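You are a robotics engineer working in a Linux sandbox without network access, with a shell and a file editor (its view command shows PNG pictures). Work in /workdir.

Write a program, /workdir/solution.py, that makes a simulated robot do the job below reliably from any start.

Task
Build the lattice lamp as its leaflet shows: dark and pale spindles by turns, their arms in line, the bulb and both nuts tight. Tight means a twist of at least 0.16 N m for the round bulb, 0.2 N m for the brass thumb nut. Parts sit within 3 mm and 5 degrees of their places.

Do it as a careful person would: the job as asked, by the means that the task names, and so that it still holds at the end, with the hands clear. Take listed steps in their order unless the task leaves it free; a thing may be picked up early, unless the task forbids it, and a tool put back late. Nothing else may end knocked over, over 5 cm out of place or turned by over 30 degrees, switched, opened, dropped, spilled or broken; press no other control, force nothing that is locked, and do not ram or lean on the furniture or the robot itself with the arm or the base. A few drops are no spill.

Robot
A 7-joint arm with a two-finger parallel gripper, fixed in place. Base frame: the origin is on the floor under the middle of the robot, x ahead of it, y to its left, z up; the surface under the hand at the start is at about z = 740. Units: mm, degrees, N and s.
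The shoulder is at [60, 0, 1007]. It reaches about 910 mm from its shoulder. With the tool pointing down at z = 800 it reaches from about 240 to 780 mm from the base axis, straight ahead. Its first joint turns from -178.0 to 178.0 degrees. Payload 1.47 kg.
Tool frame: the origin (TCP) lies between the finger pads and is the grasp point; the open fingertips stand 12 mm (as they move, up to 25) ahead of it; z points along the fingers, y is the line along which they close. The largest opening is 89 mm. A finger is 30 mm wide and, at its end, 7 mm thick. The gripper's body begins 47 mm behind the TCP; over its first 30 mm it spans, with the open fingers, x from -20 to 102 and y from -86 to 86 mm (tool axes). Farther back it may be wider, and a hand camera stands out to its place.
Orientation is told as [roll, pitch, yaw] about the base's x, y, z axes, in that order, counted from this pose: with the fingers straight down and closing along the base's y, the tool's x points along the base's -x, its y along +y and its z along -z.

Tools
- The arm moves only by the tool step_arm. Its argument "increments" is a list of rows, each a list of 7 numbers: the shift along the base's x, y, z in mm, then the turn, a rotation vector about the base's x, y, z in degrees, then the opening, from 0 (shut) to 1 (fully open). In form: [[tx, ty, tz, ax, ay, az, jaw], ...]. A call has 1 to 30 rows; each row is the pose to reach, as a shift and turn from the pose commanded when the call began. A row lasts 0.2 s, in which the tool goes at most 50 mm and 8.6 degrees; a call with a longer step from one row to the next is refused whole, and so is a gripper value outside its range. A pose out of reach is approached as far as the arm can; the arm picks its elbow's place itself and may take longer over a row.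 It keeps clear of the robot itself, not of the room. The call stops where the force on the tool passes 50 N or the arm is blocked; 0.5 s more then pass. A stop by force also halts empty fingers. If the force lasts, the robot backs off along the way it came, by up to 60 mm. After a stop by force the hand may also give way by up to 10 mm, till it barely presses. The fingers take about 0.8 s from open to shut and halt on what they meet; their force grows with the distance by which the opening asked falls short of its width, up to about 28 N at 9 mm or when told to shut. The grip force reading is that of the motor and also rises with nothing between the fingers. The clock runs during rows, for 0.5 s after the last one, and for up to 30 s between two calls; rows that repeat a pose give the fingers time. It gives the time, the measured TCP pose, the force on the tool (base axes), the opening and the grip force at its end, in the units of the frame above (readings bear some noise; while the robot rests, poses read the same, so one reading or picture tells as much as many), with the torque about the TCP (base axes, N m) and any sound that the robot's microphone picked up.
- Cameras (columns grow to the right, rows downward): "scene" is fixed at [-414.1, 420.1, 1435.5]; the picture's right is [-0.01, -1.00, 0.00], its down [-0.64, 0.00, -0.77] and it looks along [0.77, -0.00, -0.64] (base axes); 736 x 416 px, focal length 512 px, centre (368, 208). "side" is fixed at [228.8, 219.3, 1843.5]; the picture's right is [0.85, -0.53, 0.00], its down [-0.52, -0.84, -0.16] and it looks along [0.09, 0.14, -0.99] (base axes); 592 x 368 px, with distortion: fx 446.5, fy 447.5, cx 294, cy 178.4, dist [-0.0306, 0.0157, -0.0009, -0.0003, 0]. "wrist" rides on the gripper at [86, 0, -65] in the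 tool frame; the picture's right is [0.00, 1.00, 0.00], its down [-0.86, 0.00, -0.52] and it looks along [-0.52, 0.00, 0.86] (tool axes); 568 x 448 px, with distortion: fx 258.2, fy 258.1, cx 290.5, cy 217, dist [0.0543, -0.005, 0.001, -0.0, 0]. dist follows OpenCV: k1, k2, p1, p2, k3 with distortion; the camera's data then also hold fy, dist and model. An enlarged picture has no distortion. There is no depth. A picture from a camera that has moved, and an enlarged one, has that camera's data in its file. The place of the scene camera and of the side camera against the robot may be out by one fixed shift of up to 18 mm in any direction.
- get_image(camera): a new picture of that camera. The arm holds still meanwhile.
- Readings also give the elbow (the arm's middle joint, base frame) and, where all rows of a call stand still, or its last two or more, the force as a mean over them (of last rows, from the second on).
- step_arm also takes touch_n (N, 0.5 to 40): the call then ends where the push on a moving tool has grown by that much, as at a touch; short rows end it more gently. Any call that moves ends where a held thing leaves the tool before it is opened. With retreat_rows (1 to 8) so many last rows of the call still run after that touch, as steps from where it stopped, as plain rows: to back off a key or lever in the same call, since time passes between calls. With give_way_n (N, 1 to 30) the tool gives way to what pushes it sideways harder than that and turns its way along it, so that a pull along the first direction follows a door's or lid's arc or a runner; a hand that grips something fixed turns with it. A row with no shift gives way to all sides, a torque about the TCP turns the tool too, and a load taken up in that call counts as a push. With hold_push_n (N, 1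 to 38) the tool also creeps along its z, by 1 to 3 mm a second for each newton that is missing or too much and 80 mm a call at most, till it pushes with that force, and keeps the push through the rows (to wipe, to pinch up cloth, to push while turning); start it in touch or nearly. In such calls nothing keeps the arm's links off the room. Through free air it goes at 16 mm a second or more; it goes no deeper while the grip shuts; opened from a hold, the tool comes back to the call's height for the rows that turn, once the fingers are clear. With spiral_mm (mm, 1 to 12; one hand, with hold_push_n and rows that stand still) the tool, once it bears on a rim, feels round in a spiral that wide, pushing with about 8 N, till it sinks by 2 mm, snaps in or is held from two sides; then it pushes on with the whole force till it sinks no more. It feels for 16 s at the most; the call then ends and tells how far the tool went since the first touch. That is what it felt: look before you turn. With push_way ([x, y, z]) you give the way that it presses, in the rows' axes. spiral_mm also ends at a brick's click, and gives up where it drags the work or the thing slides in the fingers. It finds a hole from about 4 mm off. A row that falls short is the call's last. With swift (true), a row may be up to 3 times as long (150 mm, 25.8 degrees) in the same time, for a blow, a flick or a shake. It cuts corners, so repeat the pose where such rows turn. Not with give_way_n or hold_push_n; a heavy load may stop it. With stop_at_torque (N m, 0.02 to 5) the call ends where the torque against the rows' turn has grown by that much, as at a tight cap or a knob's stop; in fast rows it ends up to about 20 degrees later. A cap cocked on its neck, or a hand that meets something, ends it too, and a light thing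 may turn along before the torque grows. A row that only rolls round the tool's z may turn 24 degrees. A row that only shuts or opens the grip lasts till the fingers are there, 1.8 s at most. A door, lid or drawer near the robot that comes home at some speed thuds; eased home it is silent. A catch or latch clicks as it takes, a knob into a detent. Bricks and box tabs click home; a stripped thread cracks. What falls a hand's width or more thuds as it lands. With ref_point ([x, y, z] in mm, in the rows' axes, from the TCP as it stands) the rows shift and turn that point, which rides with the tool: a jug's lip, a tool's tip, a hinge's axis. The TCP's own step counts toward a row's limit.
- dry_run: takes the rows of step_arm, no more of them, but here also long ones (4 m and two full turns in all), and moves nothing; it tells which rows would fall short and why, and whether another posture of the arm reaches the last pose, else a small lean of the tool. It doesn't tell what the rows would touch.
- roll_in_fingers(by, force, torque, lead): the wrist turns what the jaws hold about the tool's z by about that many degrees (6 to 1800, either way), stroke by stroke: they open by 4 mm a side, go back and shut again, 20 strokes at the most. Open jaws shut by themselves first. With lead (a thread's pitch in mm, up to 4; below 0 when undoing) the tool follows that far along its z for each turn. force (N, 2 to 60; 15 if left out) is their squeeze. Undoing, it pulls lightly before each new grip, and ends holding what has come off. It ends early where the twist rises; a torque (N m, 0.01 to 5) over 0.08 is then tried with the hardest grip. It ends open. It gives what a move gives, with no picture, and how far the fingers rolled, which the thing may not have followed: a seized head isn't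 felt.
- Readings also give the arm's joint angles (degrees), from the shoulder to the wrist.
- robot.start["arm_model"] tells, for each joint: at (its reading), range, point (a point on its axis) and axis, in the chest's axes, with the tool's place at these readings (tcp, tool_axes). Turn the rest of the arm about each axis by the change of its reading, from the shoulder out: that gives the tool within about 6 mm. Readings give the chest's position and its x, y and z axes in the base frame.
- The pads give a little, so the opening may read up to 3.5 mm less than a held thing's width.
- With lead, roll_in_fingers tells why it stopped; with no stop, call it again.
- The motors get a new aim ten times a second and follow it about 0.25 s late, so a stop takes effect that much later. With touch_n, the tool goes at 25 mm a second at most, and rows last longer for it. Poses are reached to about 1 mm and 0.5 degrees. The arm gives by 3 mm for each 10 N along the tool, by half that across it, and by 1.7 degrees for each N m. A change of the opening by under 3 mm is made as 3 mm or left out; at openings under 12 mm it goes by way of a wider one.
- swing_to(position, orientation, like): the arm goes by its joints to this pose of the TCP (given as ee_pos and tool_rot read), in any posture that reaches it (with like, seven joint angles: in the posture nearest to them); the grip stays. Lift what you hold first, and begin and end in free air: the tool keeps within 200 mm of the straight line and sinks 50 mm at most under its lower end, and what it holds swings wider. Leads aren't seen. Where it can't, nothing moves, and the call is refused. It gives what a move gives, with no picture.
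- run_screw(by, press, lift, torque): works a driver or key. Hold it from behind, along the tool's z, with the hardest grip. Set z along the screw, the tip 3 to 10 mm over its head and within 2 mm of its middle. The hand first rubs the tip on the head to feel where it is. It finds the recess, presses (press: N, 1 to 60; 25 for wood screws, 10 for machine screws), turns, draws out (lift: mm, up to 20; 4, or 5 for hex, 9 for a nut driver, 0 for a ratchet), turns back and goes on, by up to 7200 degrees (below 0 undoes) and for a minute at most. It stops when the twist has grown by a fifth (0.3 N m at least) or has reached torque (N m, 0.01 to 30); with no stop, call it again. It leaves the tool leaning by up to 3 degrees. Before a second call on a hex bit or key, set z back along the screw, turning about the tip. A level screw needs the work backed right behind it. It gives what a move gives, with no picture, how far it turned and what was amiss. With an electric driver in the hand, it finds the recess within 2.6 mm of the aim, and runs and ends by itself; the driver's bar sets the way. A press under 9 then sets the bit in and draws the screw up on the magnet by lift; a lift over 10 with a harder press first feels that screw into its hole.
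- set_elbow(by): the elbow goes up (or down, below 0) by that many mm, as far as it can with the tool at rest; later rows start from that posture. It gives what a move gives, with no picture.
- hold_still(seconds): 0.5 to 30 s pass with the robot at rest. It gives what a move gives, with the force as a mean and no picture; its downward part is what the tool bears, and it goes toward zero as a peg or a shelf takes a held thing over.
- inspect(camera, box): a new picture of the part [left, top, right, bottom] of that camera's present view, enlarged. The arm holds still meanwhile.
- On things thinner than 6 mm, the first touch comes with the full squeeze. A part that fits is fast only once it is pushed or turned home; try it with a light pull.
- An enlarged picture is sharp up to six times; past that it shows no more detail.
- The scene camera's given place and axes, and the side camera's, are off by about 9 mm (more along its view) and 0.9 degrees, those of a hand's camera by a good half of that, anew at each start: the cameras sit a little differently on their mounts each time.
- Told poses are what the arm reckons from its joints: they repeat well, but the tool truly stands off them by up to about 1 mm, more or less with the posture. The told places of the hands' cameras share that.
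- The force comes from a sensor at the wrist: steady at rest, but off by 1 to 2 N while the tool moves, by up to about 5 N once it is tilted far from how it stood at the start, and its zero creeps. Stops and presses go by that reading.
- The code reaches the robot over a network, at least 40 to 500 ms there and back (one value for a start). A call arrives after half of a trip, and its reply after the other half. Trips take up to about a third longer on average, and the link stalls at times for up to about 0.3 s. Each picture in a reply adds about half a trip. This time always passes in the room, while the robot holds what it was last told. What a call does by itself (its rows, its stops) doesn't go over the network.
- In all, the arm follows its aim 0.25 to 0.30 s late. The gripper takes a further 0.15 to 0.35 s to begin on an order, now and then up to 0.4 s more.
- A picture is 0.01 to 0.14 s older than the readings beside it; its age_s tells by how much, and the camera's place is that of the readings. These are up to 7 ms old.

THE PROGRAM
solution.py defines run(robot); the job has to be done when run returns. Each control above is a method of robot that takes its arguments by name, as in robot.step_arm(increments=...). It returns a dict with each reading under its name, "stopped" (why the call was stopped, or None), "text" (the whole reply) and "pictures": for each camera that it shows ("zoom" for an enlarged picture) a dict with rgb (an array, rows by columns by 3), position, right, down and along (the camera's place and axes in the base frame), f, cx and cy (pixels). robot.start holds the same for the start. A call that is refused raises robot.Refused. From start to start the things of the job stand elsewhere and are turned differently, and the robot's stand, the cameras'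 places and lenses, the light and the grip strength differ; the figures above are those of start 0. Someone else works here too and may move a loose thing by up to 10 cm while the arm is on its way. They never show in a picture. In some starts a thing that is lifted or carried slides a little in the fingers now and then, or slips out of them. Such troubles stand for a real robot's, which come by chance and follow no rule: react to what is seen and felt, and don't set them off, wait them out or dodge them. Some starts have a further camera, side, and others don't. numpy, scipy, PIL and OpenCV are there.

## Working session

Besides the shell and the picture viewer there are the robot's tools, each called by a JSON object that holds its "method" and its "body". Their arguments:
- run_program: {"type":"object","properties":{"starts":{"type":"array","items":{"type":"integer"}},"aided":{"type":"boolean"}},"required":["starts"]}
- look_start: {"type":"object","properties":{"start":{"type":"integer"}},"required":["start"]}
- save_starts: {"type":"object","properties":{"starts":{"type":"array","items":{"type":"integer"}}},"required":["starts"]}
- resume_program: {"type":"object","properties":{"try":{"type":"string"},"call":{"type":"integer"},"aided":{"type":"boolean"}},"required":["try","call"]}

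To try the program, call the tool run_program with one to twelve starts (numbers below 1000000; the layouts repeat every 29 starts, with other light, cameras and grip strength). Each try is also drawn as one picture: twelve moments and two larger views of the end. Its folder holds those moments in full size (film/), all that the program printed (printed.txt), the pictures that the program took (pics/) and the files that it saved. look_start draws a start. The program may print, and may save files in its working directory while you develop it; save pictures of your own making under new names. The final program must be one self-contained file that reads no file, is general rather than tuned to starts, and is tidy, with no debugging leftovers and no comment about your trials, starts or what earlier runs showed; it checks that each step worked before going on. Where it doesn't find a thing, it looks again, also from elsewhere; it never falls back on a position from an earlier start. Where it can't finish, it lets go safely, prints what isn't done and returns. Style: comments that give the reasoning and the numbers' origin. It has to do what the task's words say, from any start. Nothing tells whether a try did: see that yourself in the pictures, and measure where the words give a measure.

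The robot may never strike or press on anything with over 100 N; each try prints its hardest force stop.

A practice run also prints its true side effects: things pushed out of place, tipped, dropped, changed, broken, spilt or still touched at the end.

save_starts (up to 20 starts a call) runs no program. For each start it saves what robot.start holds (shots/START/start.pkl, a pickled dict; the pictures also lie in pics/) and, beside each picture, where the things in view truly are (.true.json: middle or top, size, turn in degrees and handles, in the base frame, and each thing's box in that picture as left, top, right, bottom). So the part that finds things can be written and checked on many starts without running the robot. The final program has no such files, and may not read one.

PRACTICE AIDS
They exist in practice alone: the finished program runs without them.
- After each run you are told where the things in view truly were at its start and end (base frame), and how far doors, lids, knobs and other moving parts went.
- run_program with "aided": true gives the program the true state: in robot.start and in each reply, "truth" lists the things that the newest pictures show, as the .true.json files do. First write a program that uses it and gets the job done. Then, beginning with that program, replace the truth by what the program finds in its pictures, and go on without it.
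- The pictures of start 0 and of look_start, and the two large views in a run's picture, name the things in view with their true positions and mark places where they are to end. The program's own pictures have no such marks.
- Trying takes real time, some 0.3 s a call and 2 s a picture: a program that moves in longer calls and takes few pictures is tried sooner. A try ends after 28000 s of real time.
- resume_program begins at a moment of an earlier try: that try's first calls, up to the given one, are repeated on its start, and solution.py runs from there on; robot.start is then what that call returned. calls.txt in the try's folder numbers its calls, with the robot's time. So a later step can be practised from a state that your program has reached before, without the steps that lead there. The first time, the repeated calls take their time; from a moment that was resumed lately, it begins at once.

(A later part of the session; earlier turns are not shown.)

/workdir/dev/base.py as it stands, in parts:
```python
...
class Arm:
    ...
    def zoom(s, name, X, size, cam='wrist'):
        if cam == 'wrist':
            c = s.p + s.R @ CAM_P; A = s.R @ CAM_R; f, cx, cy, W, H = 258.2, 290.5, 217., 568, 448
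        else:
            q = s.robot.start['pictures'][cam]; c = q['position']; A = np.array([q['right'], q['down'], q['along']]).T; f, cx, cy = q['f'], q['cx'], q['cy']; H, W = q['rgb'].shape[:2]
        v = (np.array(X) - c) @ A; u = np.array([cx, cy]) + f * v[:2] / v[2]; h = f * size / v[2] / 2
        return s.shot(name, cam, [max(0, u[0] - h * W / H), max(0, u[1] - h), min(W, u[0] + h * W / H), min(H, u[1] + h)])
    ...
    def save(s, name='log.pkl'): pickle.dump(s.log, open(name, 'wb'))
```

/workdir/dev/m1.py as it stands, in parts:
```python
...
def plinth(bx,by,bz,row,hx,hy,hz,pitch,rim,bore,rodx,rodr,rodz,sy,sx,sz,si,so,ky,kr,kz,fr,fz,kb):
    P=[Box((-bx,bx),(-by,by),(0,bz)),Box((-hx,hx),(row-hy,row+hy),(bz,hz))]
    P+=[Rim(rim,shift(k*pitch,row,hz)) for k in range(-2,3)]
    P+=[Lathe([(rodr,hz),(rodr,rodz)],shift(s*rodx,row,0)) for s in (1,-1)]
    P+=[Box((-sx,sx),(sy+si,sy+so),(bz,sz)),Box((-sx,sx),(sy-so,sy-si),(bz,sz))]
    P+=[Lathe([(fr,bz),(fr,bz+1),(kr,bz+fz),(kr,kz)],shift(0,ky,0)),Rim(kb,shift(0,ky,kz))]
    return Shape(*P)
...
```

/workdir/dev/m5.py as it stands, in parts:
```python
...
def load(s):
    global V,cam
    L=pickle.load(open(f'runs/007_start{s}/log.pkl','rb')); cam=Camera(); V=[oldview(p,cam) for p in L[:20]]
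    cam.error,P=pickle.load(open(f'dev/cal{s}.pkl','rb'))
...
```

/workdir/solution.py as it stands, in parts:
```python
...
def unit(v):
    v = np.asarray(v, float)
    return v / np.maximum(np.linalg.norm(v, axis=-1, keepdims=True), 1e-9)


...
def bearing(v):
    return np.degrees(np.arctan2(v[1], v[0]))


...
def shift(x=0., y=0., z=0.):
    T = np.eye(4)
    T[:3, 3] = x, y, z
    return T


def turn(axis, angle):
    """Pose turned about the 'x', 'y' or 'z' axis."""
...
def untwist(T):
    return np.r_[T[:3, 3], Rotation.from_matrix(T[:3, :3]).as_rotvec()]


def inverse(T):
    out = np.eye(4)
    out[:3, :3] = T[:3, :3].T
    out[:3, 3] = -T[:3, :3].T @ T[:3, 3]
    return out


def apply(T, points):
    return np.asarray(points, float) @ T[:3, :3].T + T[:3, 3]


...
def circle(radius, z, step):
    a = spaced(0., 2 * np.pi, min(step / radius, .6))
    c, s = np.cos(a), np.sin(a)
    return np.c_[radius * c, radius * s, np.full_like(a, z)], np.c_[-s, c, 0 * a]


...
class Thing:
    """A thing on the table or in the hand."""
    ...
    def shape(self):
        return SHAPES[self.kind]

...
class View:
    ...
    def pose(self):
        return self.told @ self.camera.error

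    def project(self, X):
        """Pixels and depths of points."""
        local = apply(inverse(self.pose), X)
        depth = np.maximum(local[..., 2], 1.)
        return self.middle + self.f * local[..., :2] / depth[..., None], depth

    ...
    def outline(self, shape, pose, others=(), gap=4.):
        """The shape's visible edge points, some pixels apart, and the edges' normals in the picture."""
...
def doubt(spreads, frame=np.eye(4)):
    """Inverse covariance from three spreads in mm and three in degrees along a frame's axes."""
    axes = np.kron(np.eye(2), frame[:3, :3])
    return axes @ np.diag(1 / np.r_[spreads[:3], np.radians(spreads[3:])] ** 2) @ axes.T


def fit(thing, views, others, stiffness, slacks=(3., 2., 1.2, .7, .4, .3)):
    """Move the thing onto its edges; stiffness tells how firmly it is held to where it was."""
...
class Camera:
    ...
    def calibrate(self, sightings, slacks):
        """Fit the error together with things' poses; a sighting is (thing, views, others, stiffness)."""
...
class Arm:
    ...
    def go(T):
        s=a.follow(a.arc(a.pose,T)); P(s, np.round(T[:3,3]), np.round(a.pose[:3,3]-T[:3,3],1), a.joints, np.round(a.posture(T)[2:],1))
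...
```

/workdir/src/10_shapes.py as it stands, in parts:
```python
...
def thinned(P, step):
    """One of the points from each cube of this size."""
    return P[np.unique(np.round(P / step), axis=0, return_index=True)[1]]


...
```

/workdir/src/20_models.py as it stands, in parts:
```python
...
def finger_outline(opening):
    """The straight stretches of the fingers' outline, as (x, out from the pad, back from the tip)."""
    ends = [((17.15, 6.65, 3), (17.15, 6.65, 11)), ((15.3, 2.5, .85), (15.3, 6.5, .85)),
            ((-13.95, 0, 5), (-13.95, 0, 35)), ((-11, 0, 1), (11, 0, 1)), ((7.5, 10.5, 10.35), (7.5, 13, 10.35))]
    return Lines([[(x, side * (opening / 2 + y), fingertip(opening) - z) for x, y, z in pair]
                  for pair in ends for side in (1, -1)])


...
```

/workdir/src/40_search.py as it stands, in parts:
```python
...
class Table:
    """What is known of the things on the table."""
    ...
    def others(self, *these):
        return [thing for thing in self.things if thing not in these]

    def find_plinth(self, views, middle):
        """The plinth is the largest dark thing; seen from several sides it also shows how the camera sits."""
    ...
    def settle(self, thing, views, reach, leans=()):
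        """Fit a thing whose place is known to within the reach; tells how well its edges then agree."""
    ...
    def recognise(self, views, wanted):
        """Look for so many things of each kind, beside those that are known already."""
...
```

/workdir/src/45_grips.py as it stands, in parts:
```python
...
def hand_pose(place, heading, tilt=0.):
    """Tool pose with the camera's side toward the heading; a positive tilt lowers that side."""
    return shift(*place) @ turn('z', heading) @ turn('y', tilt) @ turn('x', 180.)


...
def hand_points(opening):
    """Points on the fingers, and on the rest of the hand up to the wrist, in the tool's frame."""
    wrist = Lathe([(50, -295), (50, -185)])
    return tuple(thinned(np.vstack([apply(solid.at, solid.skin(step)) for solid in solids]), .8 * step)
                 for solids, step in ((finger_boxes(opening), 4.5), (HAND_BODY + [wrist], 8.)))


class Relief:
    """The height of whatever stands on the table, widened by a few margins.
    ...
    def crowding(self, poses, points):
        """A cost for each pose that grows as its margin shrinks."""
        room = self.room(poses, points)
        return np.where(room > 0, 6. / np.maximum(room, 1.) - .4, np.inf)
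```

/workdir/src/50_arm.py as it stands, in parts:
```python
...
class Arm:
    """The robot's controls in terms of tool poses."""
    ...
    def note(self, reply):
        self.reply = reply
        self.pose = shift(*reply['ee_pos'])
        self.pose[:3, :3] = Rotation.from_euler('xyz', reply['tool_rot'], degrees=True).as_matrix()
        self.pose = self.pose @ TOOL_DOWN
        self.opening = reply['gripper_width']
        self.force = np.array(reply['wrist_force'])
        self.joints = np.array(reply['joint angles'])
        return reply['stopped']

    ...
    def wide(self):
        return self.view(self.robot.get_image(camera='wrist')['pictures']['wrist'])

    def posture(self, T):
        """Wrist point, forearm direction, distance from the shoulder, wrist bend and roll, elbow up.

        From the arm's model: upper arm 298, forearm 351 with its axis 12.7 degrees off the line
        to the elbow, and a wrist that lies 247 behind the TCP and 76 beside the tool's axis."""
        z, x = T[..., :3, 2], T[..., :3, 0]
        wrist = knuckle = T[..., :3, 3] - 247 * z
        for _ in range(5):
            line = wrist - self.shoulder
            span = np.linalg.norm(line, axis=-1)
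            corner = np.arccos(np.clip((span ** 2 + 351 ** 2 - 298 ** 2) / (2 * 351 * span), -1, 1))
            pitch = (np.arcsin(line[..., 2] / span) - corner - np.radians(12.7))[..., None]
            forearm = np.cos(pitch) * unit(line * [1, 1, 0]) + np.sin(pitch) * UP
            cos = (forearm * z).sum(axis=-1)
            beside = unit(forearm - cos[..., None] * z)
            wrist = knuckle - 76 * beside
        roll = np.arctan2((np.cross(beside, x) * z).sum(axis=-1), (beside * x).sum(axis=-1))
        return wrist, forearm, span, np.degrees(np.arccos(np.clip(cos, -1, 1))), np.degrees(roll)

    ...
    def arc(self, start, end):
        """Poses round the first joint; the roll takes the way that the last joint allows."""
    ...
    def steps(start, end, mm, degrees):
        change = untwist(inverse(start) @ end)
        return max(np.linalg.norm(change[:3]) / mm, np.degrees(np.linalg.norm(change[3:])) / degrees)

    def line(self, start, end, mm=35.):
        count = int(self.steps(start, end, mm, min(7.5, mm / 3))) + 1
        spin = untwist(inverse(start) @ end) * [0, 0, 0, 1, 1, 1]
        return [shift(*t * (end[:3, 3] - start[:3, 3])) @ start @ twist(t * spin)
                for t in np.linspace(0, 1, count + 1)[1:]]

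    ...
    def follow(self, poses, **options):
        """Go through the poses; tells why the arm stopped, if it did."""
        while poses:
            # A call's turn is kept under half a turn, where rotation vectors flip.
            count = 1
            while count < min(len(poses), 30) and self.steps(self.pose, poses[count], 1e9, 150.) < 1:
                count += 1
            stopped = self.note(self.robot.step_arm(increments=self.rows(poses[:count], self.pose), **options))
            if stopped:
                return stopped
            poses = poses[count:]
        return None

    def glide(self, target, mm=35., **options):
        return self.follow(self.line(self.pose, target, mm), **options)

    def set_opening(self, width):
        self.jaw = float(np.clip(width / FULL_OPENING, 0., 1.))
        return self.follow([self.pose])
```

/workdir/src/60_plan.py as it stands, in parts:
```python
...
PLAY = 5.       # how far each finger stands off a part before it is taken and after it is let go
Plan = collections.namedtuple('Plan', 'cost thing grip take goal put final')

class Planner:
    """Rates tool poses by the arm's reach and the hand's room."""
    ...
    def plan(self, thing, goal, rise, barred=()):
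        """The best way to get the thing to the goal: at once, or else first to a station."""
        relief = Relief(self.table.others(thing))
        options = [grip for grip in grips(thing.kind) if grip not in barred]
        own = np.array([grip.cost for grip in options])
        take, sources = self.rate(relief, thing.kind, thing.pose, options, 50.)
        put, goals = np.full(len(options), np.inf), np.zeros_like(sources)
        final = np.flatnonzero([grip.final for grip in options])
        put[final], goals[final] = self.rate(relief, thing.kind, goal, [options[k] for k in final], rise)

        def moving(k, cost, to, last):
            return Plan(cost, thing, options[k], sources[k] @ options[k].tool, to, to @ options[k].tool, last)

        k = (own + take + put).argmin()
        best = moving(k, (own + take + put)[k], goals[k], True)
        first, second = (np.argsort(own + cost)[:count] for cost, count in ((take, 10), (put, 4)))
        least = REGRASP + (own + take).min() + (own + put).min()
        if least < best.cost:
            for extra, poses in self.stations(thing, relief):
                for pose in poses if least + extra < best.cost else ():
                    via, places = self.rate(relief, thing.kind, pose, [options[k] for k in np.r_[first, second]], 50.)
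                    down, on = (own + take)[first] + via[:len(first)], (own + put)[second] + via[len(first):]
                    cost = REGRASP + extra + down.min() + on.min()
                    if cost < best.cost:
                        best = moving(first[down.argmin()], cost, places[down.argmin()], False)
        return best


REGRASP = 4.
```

```bash
cd /workdir; python3 - <<'E'
p='/workdir/src/50_arm.py'; s=open(p).read()
s=s.replace('''    def posture(self, T):''','''    def zoom(self, points, margin=12.):
        """An enlarged picture of the points and so many mm around them."""
        first = self.first_view
        local = apply(inverse(self.pose @ self.mount), points)
        depth = np.maximum(local[:, 2:], 20.)
        uv = first.middle + first.f * local[:, :2] / depth
        low, high = (np.clip(corner, 0, first.size) for corner in
                     ((uv - first.f * margin / depth).min(axis=0), (uv + first.f * margin / depth).max(axis=0)))
        size = first.size * np.clip(((high - low) / first.size).max(), .2, 1.)
        corner = np.clip((low + high - size) / 2, 0, first.size - size)
        box = [int(v) for v in np.r_[corner, corner + size]]
        return self.view(self.robot.inspect(camera='wrist', box=box)['pictures']['zoom'])

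    def posture(self, T):''')
s=s.replace('''    def set_opening(self, width):''','''    def go(self, target, within=.35):
        """A short free move, repeated against the play in the joints."""
        for _ in range(4):
            if self.steps(self.pose, target, within, within / 2) < 1:
                break
            stopped = self.glide(target, 20.)
            if stopped:
                return stopped
        return None

    def raise_elbow(self):
        """The arm's model holds with the elbow on top; it drifts from there on long ways."""
        if abs(self.joints[2]) > 20 and abs(self.joints[1]) > 12:
            self.note(self.robot.set_elbow(by=200))

    def set_opening(self, width):''')
open(p,'w').write(s)
p='/workdir/src/60_plan.py'; s=open(p).read()
s=s.replace('''        return best


REGRASP = 4.
''','''        return best

    def within_reach(self, poses):
        """The poses, drawn toward the first joint where they are too far out."""
        poses = np.array(poses)
        for _ in range(80):
            far = self.arm.posture(poses)[2] > 641.
            poses[far, :2, 3] -= 3. * unit(poses[far, :2, 3] - self.arm.shoulder[:2])
        return list(poses)

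    def way(self, target, held=None):
        """Legs from here to the target: up, round the first joint and down, as low as is safe."""
        arm, relief = self.arm, Relief(self.table.others(held))
        points = np.vstack(hand_points(round(arm.opening)))
        if held:
            points = np.vstack([points, thinned(apply(inverse(arm.pose) @ held.pose, held.shape.skin), 4.)])
        ways = []
        level = max(arm.pose[2, 3], target[2, 3])
        for height in [None] + list(np.arange(level, max(level + 1, TABLE + 440.), 20.)):
            a, b = (T if height is None else shift(z=height - T[2, 3]) @ T for T in (arm.pose, target))
            legs = [self.within_reach(leg) for leg in (arm.line(arm.pose, a), arm.arc(a, b), arm.line(b, target))]
            legs[-1][-1] = target
            poses = [arm.pose] + sum(legs, [])
            fine = [T for p, q in zip(poses, poses[1:]) for T in arm.line(p, q, 11.)]
            cost = np.minimum(relief.crowding(fine, points), 50.).sum()
            ways.append((cost + .01 * ((height or level - 20.) - level), legs))
            if cost < .1:
                break
        return min(ways, key=lambda way: way[0])[1]
''').replace('''Plan = collections''','''REGRASP = 4.    # the cost of standing a part up and taking it anew
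Plan = collections''')
open(p,'w').write(s)
E
cat > src/70_work.py <<'E'


# ---------------------------------------------------------------------------
# Handling the parts.
# ---------------------------------------------------------------------------
class Hitch(Exception):
    """A step did not go as expected."""


class Worker:
    """Looks for things, takes them and puts them down."""

    def __init__(self, robot):
        self.robot = robot
        self.arm = Arm(robot)
        self.table = Table(self.arm.camera)
        self.planner = Planner(self.arm, self.table)
        self.held = self.in_hand = None
        scene = robot.start['pictures']['scene']        # the fixed camera is aimed at the work
        eye, along = np.array(scene['position']), np.array(scene['along'])
        self.middle = eye + along * (TABLE - eye[2]) / along[2]

    def station(self, azimuth, distance, side):
        """A pose to look down from, above the leaflet, with the camera to one side of the arm."""
        return (shift(*self.arm.shoulder[:2]) @ turn('z', azimuth)
                @ hand_pose((distance, 0., TABLE + 340.), 90. * side, -15.))

    def sweep(self):
        """Pictures of the whole table, from two arcs round the robot."""
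        arm, views = self.arm, []
        arm.glide(shift(z=max(0., TABLE + 340. - arm.pose[2, 3])) @ arm.pose)
        middle = bearing(self.middle - arm.shoulder)
        for azimuth, distance, side in ([(middle + 14 * k - 9, 400., 1) for k in range(-4, 5)]
                                        + [(middle + 11 * k + 6, 590., -1) for k in range(5, -6, -1)]):
            arm.follow(arm.arc(arm.pose, self.station(azimuth, distance, side)))
            views.append(arm.wide())
        return views

    def survey(self):
        arm, table = self.arm, self.table
        views = self.sweep()
        table.find_plinth(views, self.middle)
        table.things = [table.plinth]
        fingers = []
        for opening in (50., 20.):
            arm.set_opening(opening)
            fingers.append(arm.zoom(apply(arm.pose, finger_outline(50.).ends.reshape(-1, 3)), 8.))
        table.calibrate(views, fingers)
        table.recognise(views, dict(KIT))

    def track(self):
        if self.held:
            self.held.pose = self.arm.pose @ self.in_hand

    def travel(self, target):
        self.arm.raise_elbow()
        self.track()
        for leg in self.planner.way(target, self.held):
            if len(leg) > 1 or self.arm.steps(self.arm.pose, leg[0], 1., .5) > 1:
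                stopped = self.arm.follow(leg)
                if stopped:
                    raise Hitch(stopped)
        self.arm.raise_elbow()
        self.track()

    def look(self, thing, reach=6.):
        view = self.arm.zoom(apply(thing.pose, thing.shape.skin), reach + 6.)
        return self.table.settle(thing, [view], reach)

    def take(self, plan):
        arm, thing = self.arm, plan.thing
        arm.set_opening(plan.grip.width + 2 * PLAY + 4)
        arm.go(shift(z=30) @ plan.take)
        stopped = arm.glide(plan.take, 5., touch_n=6.)
        if stopped:
            raise Hitch(stopped)
        arm.go(plan.take)
        arm.set_opening(0.)
        print('grip', arm.opening, arm.reply['grip_force'], arm.force)
        self.held, self.in_hand = thing, inverse(plan.grip.tool)
        arm.glide(shift(z=14) @ arm.pose, 5.)
        arm.glide(shift(z=36) @ arm.pose, 15.)
        self.track()

    def look_in_hand(self, view=None):
        thing = self.held
        self.track()
        view = view or self.arm.zoom(apply(thing.pose, thing.shape.skin), 8.)
        fit(thing, [view], self.table.others(thing), doubt([2., .2, 1., .5, 2., 2.], self.arm.pose))
        change = inverse(self.arm.pose) @ thing.pose @ inverse(self.in_hand)
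        self.in_hand = change @ self.in_hand
        score = match(thing, [view], self.table.others(thing))
        print('in hand', score, untwist(change)[:3], np.degrees(untwist(change)[3:]))
        return score
E
cat > dev/h.py <<'E'


# ---- development harness ----
import pickle, time, builtins, os
from PIL import Image
np.set_printoptions(suppress=True,precision=2,linewidth=170)
_log=open('log.txt','w')
def print(*a): builtins.print(*a,file=_log,flush=True)
def show(T): return np.r_[T[:3,3].round(1), Rotation.from_matrix(T[:3,:3]).as_euler('xyz',degrees=True).round(1)].tolist()
class Proxy:
    def __init__(s,robot,n=0): s.r=robot; s.n=n; s.start=robot.start; s.Refused=robot.Refused
    def __getattr__(s,name):
        def call(**k):
            r=getattr(s.r,name)(**k); s.n+=1
            if name not in ('get_image','inspect'):
                o={a:b for a,b in k.items() if a!='increments'}
                inc=k.get('increments'); d=f"{len(inc)}x{np.round(inc[-1],1).tolist()}" if inc else ''
                if name=='dry_run': print(f'  #{s.n} dry',r['text'][:200]); return r
                print(f"  #{s.n} {name if name!='step_arm' else ''}{d}{o or ''} -> {r['ee_pos']} F{r['wrist_force']} T{r['ft_torque']} w{r['gripper_width']} j{np.round(r['joint angles']).astype(int).tolist()} {r['stopped'] or ''}".replace(', ',',').replace('.0,',',').replace('.0]',']'))
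                t=r['text']
                if name in('roll_in_fingers',) or 'sound' in t or 'spiral_mm' in k: print('    TEXT',' | '.join(l for l in t.split('\n') if not l.startswith(('ee_pos','tool_rot','wrist_f','ft_t','gripper_w','grip_f','joint a','elbow','chest','time'))))
            return r
        return call
def overlay(view,things,others=()):
    im=(255*(view.rgb/255.)**.7).astype('uint8')
    for t in things:
        X,n=view.outline(t.shape,t.pose,[o for o in others if o is not t])
        for u in view.project(X)[0]: cv2.circle(im,(int(round(u[0])),int(round(u[1]))),0,(0,255,255),-1)
    return im
def state(w): 
    return dict(n=w.robot.n,things=[(t.kind,t.pose.copy(),t.built) for t in w.table.things],outline=w.table.outline,error=w.arm.camera.error,tone=w.arm.camera.table_tone,jaw=w.arm.jaw,
        held=w.table.things.index(w.held) if w.held else None,in_hand=w.in_hand,extra={k:v for k,v in vars(w).items() if isinstance(v,(int,float,str,list,np.ndarray))})
def checkpoint(w,name=''):
    os.makedirs('ck',exist_ok=True); d=state(w); d['start']=w.start0; pickle.dump(d,open(f'ck/{w.robot.n}.pkl','wb')); print('CHECKPOINT',w.robot.n,name)
_W=[]
def _view(s,picture,_old=Arm.view):
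    v=_old(s,picture)
    if _W:
        w=_W[0]; w.track(); os.makedirs('v',exist_ok=True); v.n=w.robot.n
        pickle.dump(dict(state(w),pic=picture,tool=s.pose,opening=s.opening),open(f'v/{v.n}.pkl','wb'))
    return v
Arm.view=_view
def _match(thing,views,others,_old=match):
    r=_old(thing,views,others)
    if _W and len(views)<=2 and views and hasattr(views[-1],'n'):
        v=views[-1]; v.drawn=getattr(v,'drawn',{}); v.drawn[id(thing)]=Thing(thing.kind,thing.pose.copy(),thing.shape)
        Image.fromarray(overlay(v,v.drawn.values())).save(f'v/{v.n}.jpg',quality=92)
    return r
match=_match
def begin(robot,ck=None,cls=None):
    cls=cls or Worker
    if ck is None:
        w=cls(Proxy(robot)); w.start0={k:v for k,v in robot.start.items()}
    else:
        d=pickle.load(open(f'/workdir/runs/{ck[0]}/ck/{ck[1]}.pkl','rb')); p=Proxy(robot,d['n']); p.start=d['start']; w=cls(p); w.start0=d['start']
        vars(w).update(d['extra']); w.arm.note(robot.start); w.arm.jaw=d['jaw']; w.arm.camera.error=d['error']; w.arm.camera.table_tone=d['tone']; w.table.outline=d['outline']
        for k,T,b in d['things']: t=Thing(k,T); t.built=b; w.table.things.append(t)
        w.table.plinth=w.table.things[0]; w.held=None if d['held'] is None else w.table.things[d['held']]; w.in_hand=d['in_hand']
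    _W.append(w); return w
E
cat > dev/x1.py <<'E'
def run(robot):
    w=begin(robot); w.survey(); w.arm.set_opening(40); checkpoint(w,'survey')
    for t in w.table.things: print(t.kind,show(t.pose),getattr(t,'dbg',''))
E
cat > build.sh <<'E'
cd /workdir; if [ -z "$1" ]; then cat src/*.py > solution.py; else cat src/*.py dev/h.py dev/$1.py > solution.py; fi; python3 -m pyflakes solution.py 2>/dev/null | head
E
bash build.sh x1
```

```text
(no output)
```

{"method": "run_program", "body": {"starts": [0,4]}}

```text
start 0: the program ran to its end; ended at 87 s after 47 calls; force stops 0; side effects: none; picture: runs/009_start0/film.png
truly, at the start (base frame, mm): weighted lamp plinth middle [444.0, 391.0, 845.0], turned -49.0 degrees; dark spindle middle [317.0, 771.0, 780.0], turned 69.0 degrees; dark spindle middle [260.0, 681.0, 791.0], turned -45.0 degrees; dark spindle middle [363.0, 713.0, 780.0], turned -96.0 degrees; dark spindle middle [327.0, 613.0, 791.0], turned -45.0 degrees; dark spindle middle [398.0, 639.0, 780.0], turned 14.0 degrees; pale spindle middle [576.0, 216.0, 791.0], turned -45.0 degrees; pale spindle middle [610.0, 182.0, 791.0], turned -45.0 degrees; pale spindle middle [666.0, 206.0, 780.0], turned -49.0 degrees; pale spindle middle [592.0, 100.0, 780.0], turned 140.0 degrees; pale spindle middle [711.0, 81.0, 791.0], turned -45.0 degrees; bored post middle [144.0, 359.0, 771.0], turned -154.0 degrees; bored post middle [129.0, 692.0, 751.0], turned -34.0 degrees; bored post middle [441.0, 607.0, 771.0], turned 114.0 degrees; bored post middle [220.0, 797.0, 771.0], turned 28.0 degrees; middle rail middle [102.0, 536.0, 750.0], turned 136.0 degrees
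truly, at the end (base frame, mm): weighted lamp plinth middle [444.0, 391.0, 845.0], turned -49.0 degrees; dark spindle middle [317.0, 771.0, 780.0], turned 69.0 degrees; dark spindle middle [260.0, 681.0, 791.0], turned -45.0 degrees; dark spindle middle [363.0, 713.0, 780.0], turned -96.0 degrees; dark spindle middle [327.0, 613.0, 791.0], turned -45.0 degrees; dark spindle middle [398.0, 639.0, 780.0], turned 14.0 degrees; pale spindle middle [576.0, 216.0, 791.0], turned -45.0 degrees; pale spindle middle [610.0, 182.0, 791.0], turned -45.0 degrees; pale spindle middle [666.0, 206.0, 780.0], turned -49.0 degrees; pale spindle middle [592.0, 100.0, 780.0], turned 140.0 degrees; pale spindle middle [711.0, 81.0, 791.0], turned -45.0 degrees; bored post middle [144.0, 359.0, 771.0], turned -154.0 degrees; bored post middle [129.0, 692.0, 751.0], turned -34.0 degrees; bored post middle [441.0, 607.0, 771.0], turned 114.0 degrees; bored post middle [220.0, 797.0, 771.0], turned 28.0 degrees; middle rail middle [102.0, 536.0, 750.0], turned 136.0 degrees

start 4: the program ran to its end; ended at 81 s after 48 calls; force stops 0; side effects: none; picture: runs/009_start4/film.png
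truly, at the start (base frame, mm): weighted lamp plinth middle [511.0, 197.0, 845.0], turned -43.0 degrees; dark spindle middle [351.0, 648.0, 780.0], turned 167.0 degrees; dark spindle middle [331.0, 527.0, 791.0], turned -44.0 degrees; dark spindle middle [390.0, 577.0, 780.0], turned -111.0 degrees; dark spindle middle [400.0, 461.0, 791.0], turned -44.0 degrees; dark spindle middle [513.0, 440.0, 780.0], turned 1.0 degrees; pale spindle middle [665.0, 77.0, 791.0], turned -43.0 degrees; pale spindle middle [638.0, -28.0, 780.0], turned 155.0 degrees; pale spindle middle [734.0, 11.0, 791.0], turned -43.0 degrees; pale spindle middle [769.0, -22.0, 791.0], turned -43.0 degrees; pale spindle middle [787.0, -149.0, 780.0], turned -170.0 degrees; bored post middle [134.0, 520.0, 771.0], turned 63.0 degrees; bored post middle [460.0, 505.0, 771.0], turned 4.0 degrees; bored post middle [269.0, 646.0, 771.0], turned -31.0 degrees; bored post middle [258.0, 502.0, 751.0], turned 129.0 degrees; middle rail middle [142.0, 379.0, 750.0], turned 150.0 degrees
truly, at the end (base frame, mm): weighted lamp plinth middle [511.0, 197.0, 845.0], turned -43.0 degrees; dark spindle middle [351.0, 648.0, 780.0], turned 167.0 degrees; dark spindle middle [331.0, 527.0, 791.0], turned -44.0 degrees; dark spindle middle [390.0, 577.0, 780.0], turned -111.0 degrees; dark spindle middle [400.0, 461.0, 791.0], turned -44.0 degrees; dark spindle middle [513.0, 440.0, 780.0], turned 1.0 degrees; pale spindle middle [665.0, 77.0, 791.0], turned -43.0 degrees; pale spindle middle [638.0, -28.0, 780.0], turned 155.0 degrees; pale spindle middle [734.0, 11.0, 791.0], turned -43.0 degrees; pale spindle middle [769.0, -22.0, 791.0], turned -43.0 degrees; pale spindle middle [787.0, -149.0, 780.0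], turned -170.0 degrees; bored post middle [134.0, 520.0, 771.0], turned 63.0 degrees; bored post middle [460.0, 505.0, 771.0], turned 4.0 degrees; bored post middle [269.0, 646.0, 771.0], turned -31.0 degrees; bored post middle [258.0, 502.0, 751.0], turned 129.0 degrees; middle rail middle [142.0, 379.0, 750.0], turned 150.0 degrees
```

```bash
cd /workdir; for s in 0 4; do tail -32 runs/009_start$s/log.txt | cut -c1-150; tail -2 runs/009_start$s/calls.txt; ls runs/009_start$s; done
```

```text
  #39 3x[31.8,-108.4,0.1,-0.1,0.1,-10.9,1] -> [640.7,107.3,1079.6] F[0.1,-0.3,-0.5] T[0.01,0.02,0] w88.8 j[24,26,-11,66,-10,90,94] 
  #41 3x[9.2,-112.2,0.4,0.1,0,-11,1] -> [649.7,-4.9,1080] F[0.1,-0.1,-0.2] T[0.01,0.02,-0.01] w88.8 j[16,26,-16,66,-8,90,93] 
  #43 1x[0,0,0,0,0,0,0.6] -> [649.6,-5.1,1080.2] F[-0.1,0,-0.1] T[0,-0.01,0] w49.9 j[16,26,-16,66,-8,90,93] 
  #45 1x[0,0,0,0,0,0,0.2] -> [649.6,-5,1080.2] F[-0.1,0.2,-0.2] T[-0.03,-0.02,0] w19.9 j[16,26,-16,66,-8,90,93] 
  #47 1x[0,0,0,0,0,0,0.4] -> [649.6,-5.1,1080.2] F[-0.2,0.1,-0.1] T[-0.01,-0.02,-0.01] w40.0 j[16,26,-16,66,-8,90,93] 
CHECKPOINT 47 survey
plinth [443.1, 389.5, 739.7, 0.0, 0.0, -49.4] 
middle rail [101.5, 534.5, 740.0, -0.0, 0.0, 135.6] (0.8, 0.82, 'to', 0.36)
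pegs [183.5, 569.6, 739.8, -0.0, -0.0, 146.8] (0.73, 0.82, 'ra', 0.42)
top rail [346.5, 269.2, 740.0, 0.0, -0.0, 123.5] (0.62, 0.93, 'mi', 0.46)
rack [641.9, 147.7, 739.8, 0.0, -0.0, 135.0] (0.7, 0.65, 'pe', 0.42)
rack [292.3, 645.6, 739.9, 0.0, -0.0, 135.1] (0.65, 0.72, 'pe', 0.44)
leaflet [627.5, 434.4, 740.2, -0.0, 0.0, -49.2] (0.71, 0.51)
panel [709.9, 256.8, 755.1, 0.2, -0.1, 130.7] (0.57, 0.27)
stand [709.9, 256.8, 740.0, 0.0, 0.0, 130.7] (0, 0, 'ho', 0.27)
nut [436.0, 106.2, 740.0, -0.0, -0.0, 0.0] (0.85, 0.94)
nut [501.3, 108.5, 740.0, 0.0, -0.0, -0.0] (0.81, 0.94)
post [143.5, 358.0, 740.0, 0.0, -0.0, 0.0] (0.75, 0.68, 'da', 0.38)
post [218.9, 795.2, 740.0, 0.0, -0.0, 0.0] (0.72, 0.68, 'da', 0.35)
post [439.2, 606.0, 740.0, 0.0, 0.0, 0.0] (0.7, 0.68, 'da', 0.34)
bulb [653.5, 19.0, 740.1, -0.0, -0.0, 0.0] (0.62, 0.77)
post [111.5, 665.1, 751.0, -175.9, 89.6, -119.4] (0.6, 0.83, 'da', 0.32)
dark spindle [396.9, 637.1, 740.0, 0.0, 0.0, 15.6] (0.58, 0.59, 'po', 0.33)
pale spindle [665.1, 205.5, 740.0, -0.0, -0.0, 133.8] (0.58, 0.54)
dark spindle [326.2, 611.5, 751.0, -0.0, 0.0, 134.2] (0.56, 0.57)
pale spindle [591.5, 99.4, 740.0, -0.0, -0.0, 139.5] (0.57, 0.54)
dark spindle [258.5, 679.4, 751.0, 0.0, 0.0, 134.1] (0.57, 0.53)
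dark spindle [315.4, 769.3, 740.0, -0.0, -0.0, 72.5] (0.56, 0.54, 'po', 0.35)
dark spindle [361.4, 711.7, 740.0, -0.0, 0.0, 81.1] (0.53, 0.58, 'po', 0.35)
pale spindle [574.4, 215.3, 751.0, -0.0, -0.0, 134.4] (0.51, 0.46)
pale spindle [608.6, 181.2, 751.0, 0.0, -0.0, 132.6] (0.53, 0.41)
pale spindle [710.0, 79.1, 750.9, 0.0, 0.0, 46.0] (0.47, 0.42)
46 55.6 s inspect
47 87.3 s step_arm
calls.txt
ck
film
film.png
log.txt
pics
printed.txt
solution.py
v
  #36 3x[52.8,-101.3,-0.1,0.1,-0,-11.4,1] -> [607.7,218.9,1079] F[0.3,0.4,-0.2] T[-0.04,0.04,-0.03] w88.8 j[29,26,-1,66,-15,90,96] 
  #38 3x[31.7,-107.5,1,0.2,0.1,-10.7,1] -> [640.3,111.7,1080.3] F[-0.3,0.1,-0.1] T[-0.02,-0.05,0.01] w88.8 j[21,26,-5,65,-12,90,95] 
  #40 3x[9.7,-112.9,-0.3,-0.3,0.1,-10.7,1] -> [649.5,-1.1,1080.5] F[0.2,0,0.1] T[0.01,0.03,-0.03] w88.8 j[13,26,-10,66,-11,90,94] 
  #42 3x[-10.5,-112.6,-0.5,-0.1,0,-11.3,1] -> [639.2,-114,1079.9] F[0.3,0.2,0.1] T[-0.01,0.04,-0.02] w88.8 j[5,26,-15,65,-9,90,93] 
  #44 1x[0,0,0,0,0,0,0.6] -> [638.9,-114.1,1079.8] F[0.2,0.2,0] T[-0.03,0.02,-0.02] w50.0 j[5,26,-15,66,-9,90,93] 
  #46 1x[0,0,0,0,0,0,0.2] -> [638.9,-114.1,1079.8] F[0.1,0.2,-0.1] T[-0.02,0.02,-0.02] w20.0 j[5,26,-15,66,-9,90,93] 
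  #48 1x[0,0,0,0,0,0,0.4] -> [638.9,-114.1,1079.8] F[0.3,0,0.1] T[0.02,0.05,-0.02] w40.0 j[5,26,-15,66,-9,90,93] 
CHECKPOINT 48 survey
plinth [511.3, 199.0, 740.4, 0.1, -0.0, -43.2] 
middle rail [142.2, 380.7, 740.1, -0.0, -0.0, 149.9] (0.75, 0.78, 'to', 0.25)
pegs [265.7, 394.4, 740.0, -0.0, -0.0, 135.9] (0.7, 0.87, 'ra', 0.37)
rack [365.5, 495.7, 740.1, 0.0, -0.0, 136.1] (0.71, 0.74, 'pe', 0.36)
top rail [361.7, 144.8, 740.1, 0.0, -0.0, 117.5] (0.63, 0.9, 'mi', 0.5)
rack [734.3, 11.9, 740.1, 0.0, 0.0, 136.4] (0.67, 0.66, 'pe', 0.36)
leaflet [633.3, 433.0, 740.4, -0.0, 0.1, -52.1] (0.72, 0.53)
nut [528.3, -69.6, 740.0, -0.0, -0.0, 0.0] (0.81, 0.94)
nut [572.0, -108.1, 740.0, -0.0, 0.0, 0.0] (0.76, 0.94)
post [134.9, 522.3, 740.0, -0.0, -0.0, -0.0] (0.74, 0.75, 'da', 0.34)
post [460.1, 506.5, 740.0, 0.0, -0.0, 0.0] (0.75, 0.74, 'da', 0.36)
post [270.1, 647.3, 740.1, 0.0, 0.0, -0.0] (0.73, 0.7, 'da', 0.35)
dark spindle [513.8, 441.2, 740.0, 0.0, -0.0, 2.2] (0.56, 0.67, 'po', 0.32)
dark spindle [400.1, 462.5, 751.0, 0.0, 0.0, 136.9] (0.58, 0.63)
dark spindle [390.8, 578.8, 740.0, 0.0, 0.0, 69.9] (0.57, 0.62, 'po', 0.35)
dark spindle [330.9, 528.9, 751.0, -0.0, -0.0, 137.5] (0.59, 0.58)
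pale spindle [638.4, -26.3, 740.1, 0.0, -0.0, 153.9] (0.54, 0.63)
dark spindle [351.3, 649.3, 740.0, -0.0, 0.0, 165.6] (0.57, 0.55, 'po', 0.33)
bulb [704.2, -124.5, 740.1, -0.0, -0.0, 0.0] (0.49, 0.74)
pale spindle [787.0, -148.4, 740.0, -0.0, -0.0, 11.1] (0.57, 0.43)
pale spindle [664.8, 78.0, 751.0, -0.0, -0.0, 135.4] (0.52, 0.49)
pale spindle [734.3, 11.8, 751.0, 0.0, 0.0, 136.4] (0.54, 0.45)
pale spindle [769.0, -21.6, 751.1, -0.0, -0.0, 136.6] (0.5, 0.44)
post [271.6, 517.1, 749.9, 0.1, 73.7, -135.0] (0.32, 0.71, 'da', 0.33)
47 50.0 s inspect
48 81.4 s step_arm
calls.txt
ck
film
film.png
log.txt
pics
printed.txt
solution.py
v
```

```bash
cd /workdir; cat >> dev/h.py <<'E'
def side(w,p,h=70,cam='scene',name=None):
    sc=w.start0['pictures'][cam]; c=np.array(p)-sc['position']; d=c@sc['along']; u=sc['cx']+sc['f']*(c@sc['right'])/d; v=sc['cy']+sc['f']*(c@sc['down'])/d; r=sc['f']*h/d; H,W=sc['rgb'].shape[:2]
    pic=w.robot.inspect(camera=cam,box=[max(0,u-r*1.3),max(0,v-r),min(W,u+r*1.3),min(H,v+r)])['pictures']['zoom']
    os.makedirs('v',exist_ok=True); Image.fromarray((255*(pic['rgb'][...,:3]/255.)**.7).astype('uint8')).save(f'v/{w.robot.n}s.jpg',quality=92); pickle.dump(pic,open(f'v/{w.robot.n}s.pkl','wb'))
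def fetch(w,thing,goal,rise):
    p=w.planner.plan(thing,goal,rise); print('plan',p.cost,p.grip.tilt,p.final,show(p.take),show(p.put))
    w.arm.set_opening(p.grip.width+2*PLAY+4); w.travel(shift(z=60)@p.take); print('look',w.look(thing),show(thing.pose))
    q=w.planner.plan(thing,goal,rise); print('plan',q.cost,q.grip.tilt,q.final,show(q.take),show(q.put))
    if w.arm.steps(p.take,q.take,15,10)>1: w.travel(shift(z=60)@q.take)
    w.take(q); return q
E
cat > dev/x2.py <<'E'
def run(robot):
    w=begin(robot,('009_start0',47)); a=w.arm; tb=w.table
    b=tb.all('bulb')[0]; b.pose=shift(z=6)@b.pose
    goal=tb.plinth.pose@shift(0,SOCKET_Y,SOCKET_TOP-20)
    p=fetch(w,b,goal,35); side(w,b.centre); w.look_in_hand()
    w.travel(shift(z=45)@p.put); side(w,b.centre-[0,0,20]); w.look_in_hand(); checkpoint(w,'over socket')
    v=a.zoom(apply(tb.plinth.pose,[[0,SOCKET_Y,SOCKET_TOP+30],[0,SOCKET_Y,22]]),25); 
    fit(tb.plinth,[v],tb.others(tb.plinth),doubt([1.5,1.5,.3,.05,.05,.3])); print(match(tb.plinth,[v],tb.others(tb.plinth)),show(tb.plinth.pose))
    put=shift(*(apply(tb.plinth.pose,[0,SOCKET_Y,SOCKET_TOP-20])-goal[:3,3]))@p.put
    a.go(shift(z=26)@put); print(a.glide(put,1.,touch_n=4.)); print('cap end over socket top',a.pose[2,3]-put[2,3]-20)
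    side(w,a.pose[:3,3]-[0,0,40],50); checkpoint(w,'touch')
    for k in range(6):
        a.note(w.robot.roll_in_fingers(by=360,force=15,torque=.22,lead=2.8))
        if a.reply['stopped']: break
    side(w,a.pose[:3,3]-[0,0,40],50); checkpoint(w,'rolled')
E
bash build.sh x2
cat > dev/sh.py <<'E'
import sys,glob,re,numpy as np
from PIL import Image, ImageDraw
d=sys.argv[1]; d=d if '/' in d else sorted(glob.glob(f'/workdir/runs/*{d}*'))[-1]
fs=sorted(glob.glob(d+'/v/*.jpg'),key=lambda f:int(re.findall(r'\d+',f.split('/')[-1])[0]))
if len(sys.argv)>2 and sys.argv[2]!='-': fs=[f for f in fs if eval(sys.argv[2],{'n':int(re.findall(r'\d+',f.split('/')[-1])[0]),'s':f.endswith('s.jpg')})]
W=int(sys.argv[3]) if len(sys.argv)>3 else 480; C=max(1,min(len(fs),1500//W)); H=W*448//568
M=Image.new('RGB',(W*C,H*((len(fs)+C-1)//C)))
for k,f in enumerate(fs):
    im=Image.open(f); im.thumbnail((W,H),Image.LANCZOS); ImageDraw.Draw(im).text((3,3),f.split('/')[-1][:-4],fill='red'); M.paste(im,(k%C*W,k//C*H))
M.save('/workdir/v/m.png'); print(d,len(fs))
E
```

```text
(no output)
```

{"method": "resume_program", "body": {"try": "runs/009_start0", "call": 47}}

```text
start 0: the program ran to its end; ended at 236 s after 36 calls; force stops 0; side effects: none; picture: runs/010_start0/film.png
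truly, at the start (base frame, mm): weighted lamp plinth middle [444.0, 391.0, 845.0], turned -49.0 degrees; dark spindle middle [317.0, 771.0, 780.0], turned 69.0 degrees; dark spindle middle [260.0, 681.0, 791.0], turned -45.0 degrees; dark spindle middle [363.0, 713.0, 780.0], turned -96.0 degrees; dark spindle middle [327.0, 613.0, 791.0], turned -45.0 degrees; dark spindle middle [398.0, 639.0, 780.0], turned 14.0 degrees; pale spindle middle [576.0, 216.0, 791.0], turned -45.0 degrees; pale spindle middle [610.0, 182.0, 791.0], turned -45.0 degrees; pale spindle middle [666.0, 206.0, 780.0], turned -49.0 degrees; pale spindle middle [592.0, 100.0, 780.0], turned 140.0 degrees; pale spindle middle [711.0, 81.0, 791.0], turned -45.0 degrees; bored post middle [144.0, 359.0, 771.0], turned -154.0 degrees; bored post middle [129.0, 692.0, 751.0], turned -34.0 degrees; bored post middle [441.0, 607.0, 771.0], turned 114.0 degrees; bored post middle [220.0, 797.0, 771.0], turned 28.0 degrees; middle rail middle [102.0, 536.0, 750.0], turned 136.0 degrees
truly, at the end (base frame, mm): weighted lamp plinth middle [444.0, 391.0, 845.0], turned -49.0 degrees; dark spindle middle [317.0, 771.0, 780.0], turned 69.0 degrees; dark spindle middle [260.0, 681.0, 791.0], turned -45.0 degrees; dark spindle middle [363.0, 713.0, 780.0], turned -96.0 degrees; dark spindle middle [327.0, 613.0, 791.0], turned -45.0 degrees; dark spindle middle [398.0, 639.0, 780.0], turned 14.0 degrees; pale spindle middle [576.0, 216.0, 791.0], turned -45.0 degrees; pale spindle middle [610.0, 182.0, 791.0], turned -45.0 degrees; pale spindle middle [666.0, 206.0, 780.0], turned -49.0 degrees; pale spindle middle [592.0, 100.0, 780.0], turned 140.0 degrees; pale spindle middle [711.0, 81.0, 791.0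], turned -45.0 degrees; bored post middle [144.0, 359.0, 771.0], turned -154.0 degrees; bored post middle [129.0, 692.0, 751.0], turned -34.0 degrees; bored post middle [441.0, 607.0, 771.0], turned 114.0 degrees; bored post middle [220.0, 797.0, 771.0], turned 28.0 degrees; middle rail middle [102.0, 536.0, 750.0], turned 136.0 degrees
```

```bash
cd /workdir; cut -c1-330 runs/010_start0/log.txt; python3 dev/sh.py 010_start0
```

```text
plan 3.726487940179898e-08 0 True [653.5, 19.0, 812.3, 180.0, -0.0, 0.0] [473.5, 415.5, 858.4, -180.0, 0.0, -49.4]
  #48 1x[0,0,0,0,0,0,0.7] -> [649.7,-4.8,1080.2] F[-0.1,0.1,-0.1] T[-0.02,-0.01,-0.01] w60.0 j[16,26,-16,66,-8,90,93] 
  #49 13x[3.8,23.8,-207.9,12.1,11.9,89.7,0.7] -> [653.9,17.9,872.6] F[0.3,-0.6,0.2] T[0.06,0.04,0.01] w60.0 j[0,29,2,93,-1,58,2] 
  #50 1x[-0.4,1.1,-0.3,-0.1,-0.2,0,0.7] -> [654,20.5,872.8] F[0.5,0.1,0.4] T[0,0.06,0] w60.0 j[1,29,1,94,-1,57,3] 
look 0.5238830488363035 [650.2, 18.7, 740.3, 0.0, -0.0, -0.0]
plan 2.0071574227494327e-07 0 True [650.2, 18.7, 806.5, -180.0, -0.0, -0.0] [473.5, 415.5, 858.4, -180.0, 0.0, -49.4]
  #52 1x[0,0,0,0,0,0,0.7] -> [653.8,20.1,872.7] F[0.3,-0.4,0.1] T[0.07,0.02,0] w60.0 j[1,29,1,94,-1,57,3] 
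  #53 2x[-3.6,-1.4,-36.2,0.4,0.3,-0,0.7] -> [649.4,19,836] F[0.2,-0.2,0.2] T[0.02,0.03,0] w60.0 j[1,31,1,97,-1,53,2] 
  #54 1x[0.8,-0.3,0.5,-0.1,-0.3,0.1,0.7] -> [650.6,18,836.4] F[0.3,-0.1,0.1] T[0.02,0.03,0] w60.0 j[0,31,1,97,-1,52,2] 
  #55 1x[-0.4,0.7,0.1,-0.1,0.3,0.1,0.7] -> [650.1,19.6,836.5] F[0.1,-0.1,0.2] T[0.02,0.02,0.01] w60.0 j[1,31,1,96,-1,53,2] 
  #56 1x[0.1,-0.9,0,-0.1,-0.2,-0,0.7] -> [650.5,18.4,836.6] F[0.1,-0.3,0] T[0.04,0.02,0.01] w60.0 j[0,31,1,96,-1,53,2] 
  #57 7x[-0.3,0.3,-30.1,-0.1,-0.2,-0,0.7]{'touch_n': 6.0} -> [649.7,18.4,806.6] F[0.3,-0.2,0.4] T[0.03,0.03,0.01] w60.0 j[1,34,1,98,-1,48,2] 
  #58 1x[0.5,0.3,-0.1,-0.1,0.2,-0,0.7] -> [649.7,18.4,806.6] F[0.3,-0.3,0.2] T[0.04,0.04,0.01] w60.0 j[1,34,1,98,-1,48,2] 
  #59 1x[0.5,0.3,-0.1,-0.1,0.3,-0,0.7] -> [650.9,18.2,806.3] F[0.3,0,0.2] T[0,0.02,0.01] w60.0 j[1,34,1,97,-1,49,3] 
  #60 1x[-0.7,0.5,0.2,0.4,-0.3,-0,0.7] -> [650.1,19.8,806.8] F[0.3,-0.2,0.1] T[0.03,0.03,0] w60.0 j[1,34,1,98,-1,49,2] 
  #61 1x[0.1,-1.1,-0.3,-0.1,-0.2,-0,0.7] -> [649.8,18.2,805.7] F[0.1,-0.4,0.2] T[0.05,0,0.01] w60.0 j[1,34,1,98,-1,48,2] 
  #62 1x[0,0,0,0,0,0,0] -> [649.8,18.7,806.5] F[0.2,-0.3,0] T[0.04,0.03,0] w44.4 j[1,34,1,98,-1,48,2] 
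grip 44.4 27.8 [ 0.2 -0.3  0. ]
  #63 3x[0,0,14,0,0,0,0] -> [650.7,18.4,820] F[0.1,-0.2,-0.2] T[0.04,0,0] w44.4 j[1,32,1,98,-1,50,2] 
  #64 3x[0,0,36,0,0,0,0] -> [650.3,18.4,856] F[0.2,-0.4,-0.1] T[0.06,0.03,0] w44.4 j[1,29,1,96,-1,54,2] 
in hand (np.float64(0.588161836039993), 290) [-0.24  0.41 -0.11] [ 0.86 -2.54  0.59]
  #67 3x[0,0,87.4,0,0,0,0] -> [649.6,18.5,943] F[0.3,-0.2,-0.2] T[0.03,0.03,0.01] w44.4 j[1,24,2,89,0,67,2] 
  #68 11x[-176.1,397,0.4,0,0.2,-49.4,0] -> [473.6,415.9,943.8] F[0.2,0,-0.3] T[0.02,0.02,0] w44.4 j[40,24,6,90,-3,66,96] 
  #69 2x[-0.1,-0.4,-40.4,-0,0.2,-0.3,0] -> [473.8,415.8,904.8] F[0.1,-0.1,-0.3] T[0.03,0,0] w44.4 j[40,26,6,93,-3,62,97] 
in hand (np.float64(0.6629000360786605), 289) [ 3.05  0.24 -2.78] [-0.11 -0.54 -0.07]
CHECKPOINT 71 over socket
(np.float64(0.748250706658552), 316) [442.7, 390.1, 739.5, 0.0, 0.0, -49.5]
  #73 2x[-0.8,0.2,-20.6,0.2,-0.2,0.3,0] -> [473.6,415.4,882.7] F[0.2,-0.2,-0.1] T[0.02,0.01,0] w44.4 j[40,26,6,96,-3,57,96] 
  #74 1x[-0.6,0.6,1.5,-0.3,0.2,-0.2,0] -> [472.2,415.3,883.6] F[0.2,-0.2,0] T[0.03,0.03,0] w44.4 j[40,27,6,95,-3,59,96] 
  #75 1x[0.8,0.7,0.6,0.2,-0.2,-0.2,0] -> [473.3,416.6,884.5] F[0.4,-0.2,-0.1] T[0.04,0.05,0] w44.4 j[40,27,6,95,-4,58,97] 
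  #76 1x[-0.3,-0.6,-0.3,0.2,0.3,0.3,0] -> [473.5,416.6,885] F[0.4,-0.1,0.1] T[0.03,0.04,0] w44.4 j[40,27,6,95,-3,58,96] 
  #77 27x[-0.5,-0.6,-26.8,-0.3,-0.1,-0.2,0]{'touch_n': 4.0} -> [473,415.3,865.2] F[-0.4,0.5,0.8] T[0.07,0.05,0.01] w44.4 j[40,28,6,97,-3,56,96] stopped in row 21: the force on the tool changed by as much as was asked; the commanded pose now lies on the row's line,as far along as the tool got
stopped in row 21: the force on the tool changed by as much as was asked; the commanded pose now lies on the row's line, as far along as the tool got
cap end over socket top -13.030536575185238
CHECKPOINT 78 touch
  #79 roll_in_fingers{'by': 360,'force': 15,'torque': 0.22,'lead': 2.8} -> [474,415.9,863.9] F[0.1,-0.2,0.1] T[0.02,0.01,-0.01] w64.8 j[42,28,4,96,-2,56,96] 
    TEXT mean force: [0.13, -0.06, 0.01] | fingers rolled: 360.0 | strokes: 3
  #80 roll_in_fingers{'by': 360,'force': 15,'torque': 0.22,'lead': 2.8} -> [473.5,416.5,861.9] F[0.1,-0.1,0.3] T[0.02,0,-0.01] w64.8 j[43,29,2,95,-2,57,96] 
    TEXT mean force: [0.15, -0.03, 0.2] | fingers rolled: 360.0 | strokes: 3
  #81 roll_in_fingers{'by': 360,'force': 15,'torque': 0.22,'lead': 2.8} -> [474.4,415.7,860.2] F[0,-0.2,0.3] T[0.03,-0.02,0] w64.3 j[44,29,2,96,-1,56,95] 
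    TEXT mean force: [-0.11, -0.37, 0.08] | fingers rolled: 360.0 | strokes: 3
  #82 roll_in_fingers{'by': 360,'force': 15,'torque': 0.22,'lead': 2.8} -> [474.3,415.7,860.1] F[0.1,-0.1,0.3] T[0.01,0,0] w64.3 j[42,29,3,95,-2,57,86] the twist at the wrist rose to the torque asked for
    TEXT mean force: [0.02, -0.1, 0.29] | fingers rolled: 40.0 | strokes: 2 | stopped: the twist at the wrist rose to the torque asked for
CHECKPOINT 83 rolled
/workdir/runs/010_start0 8
```

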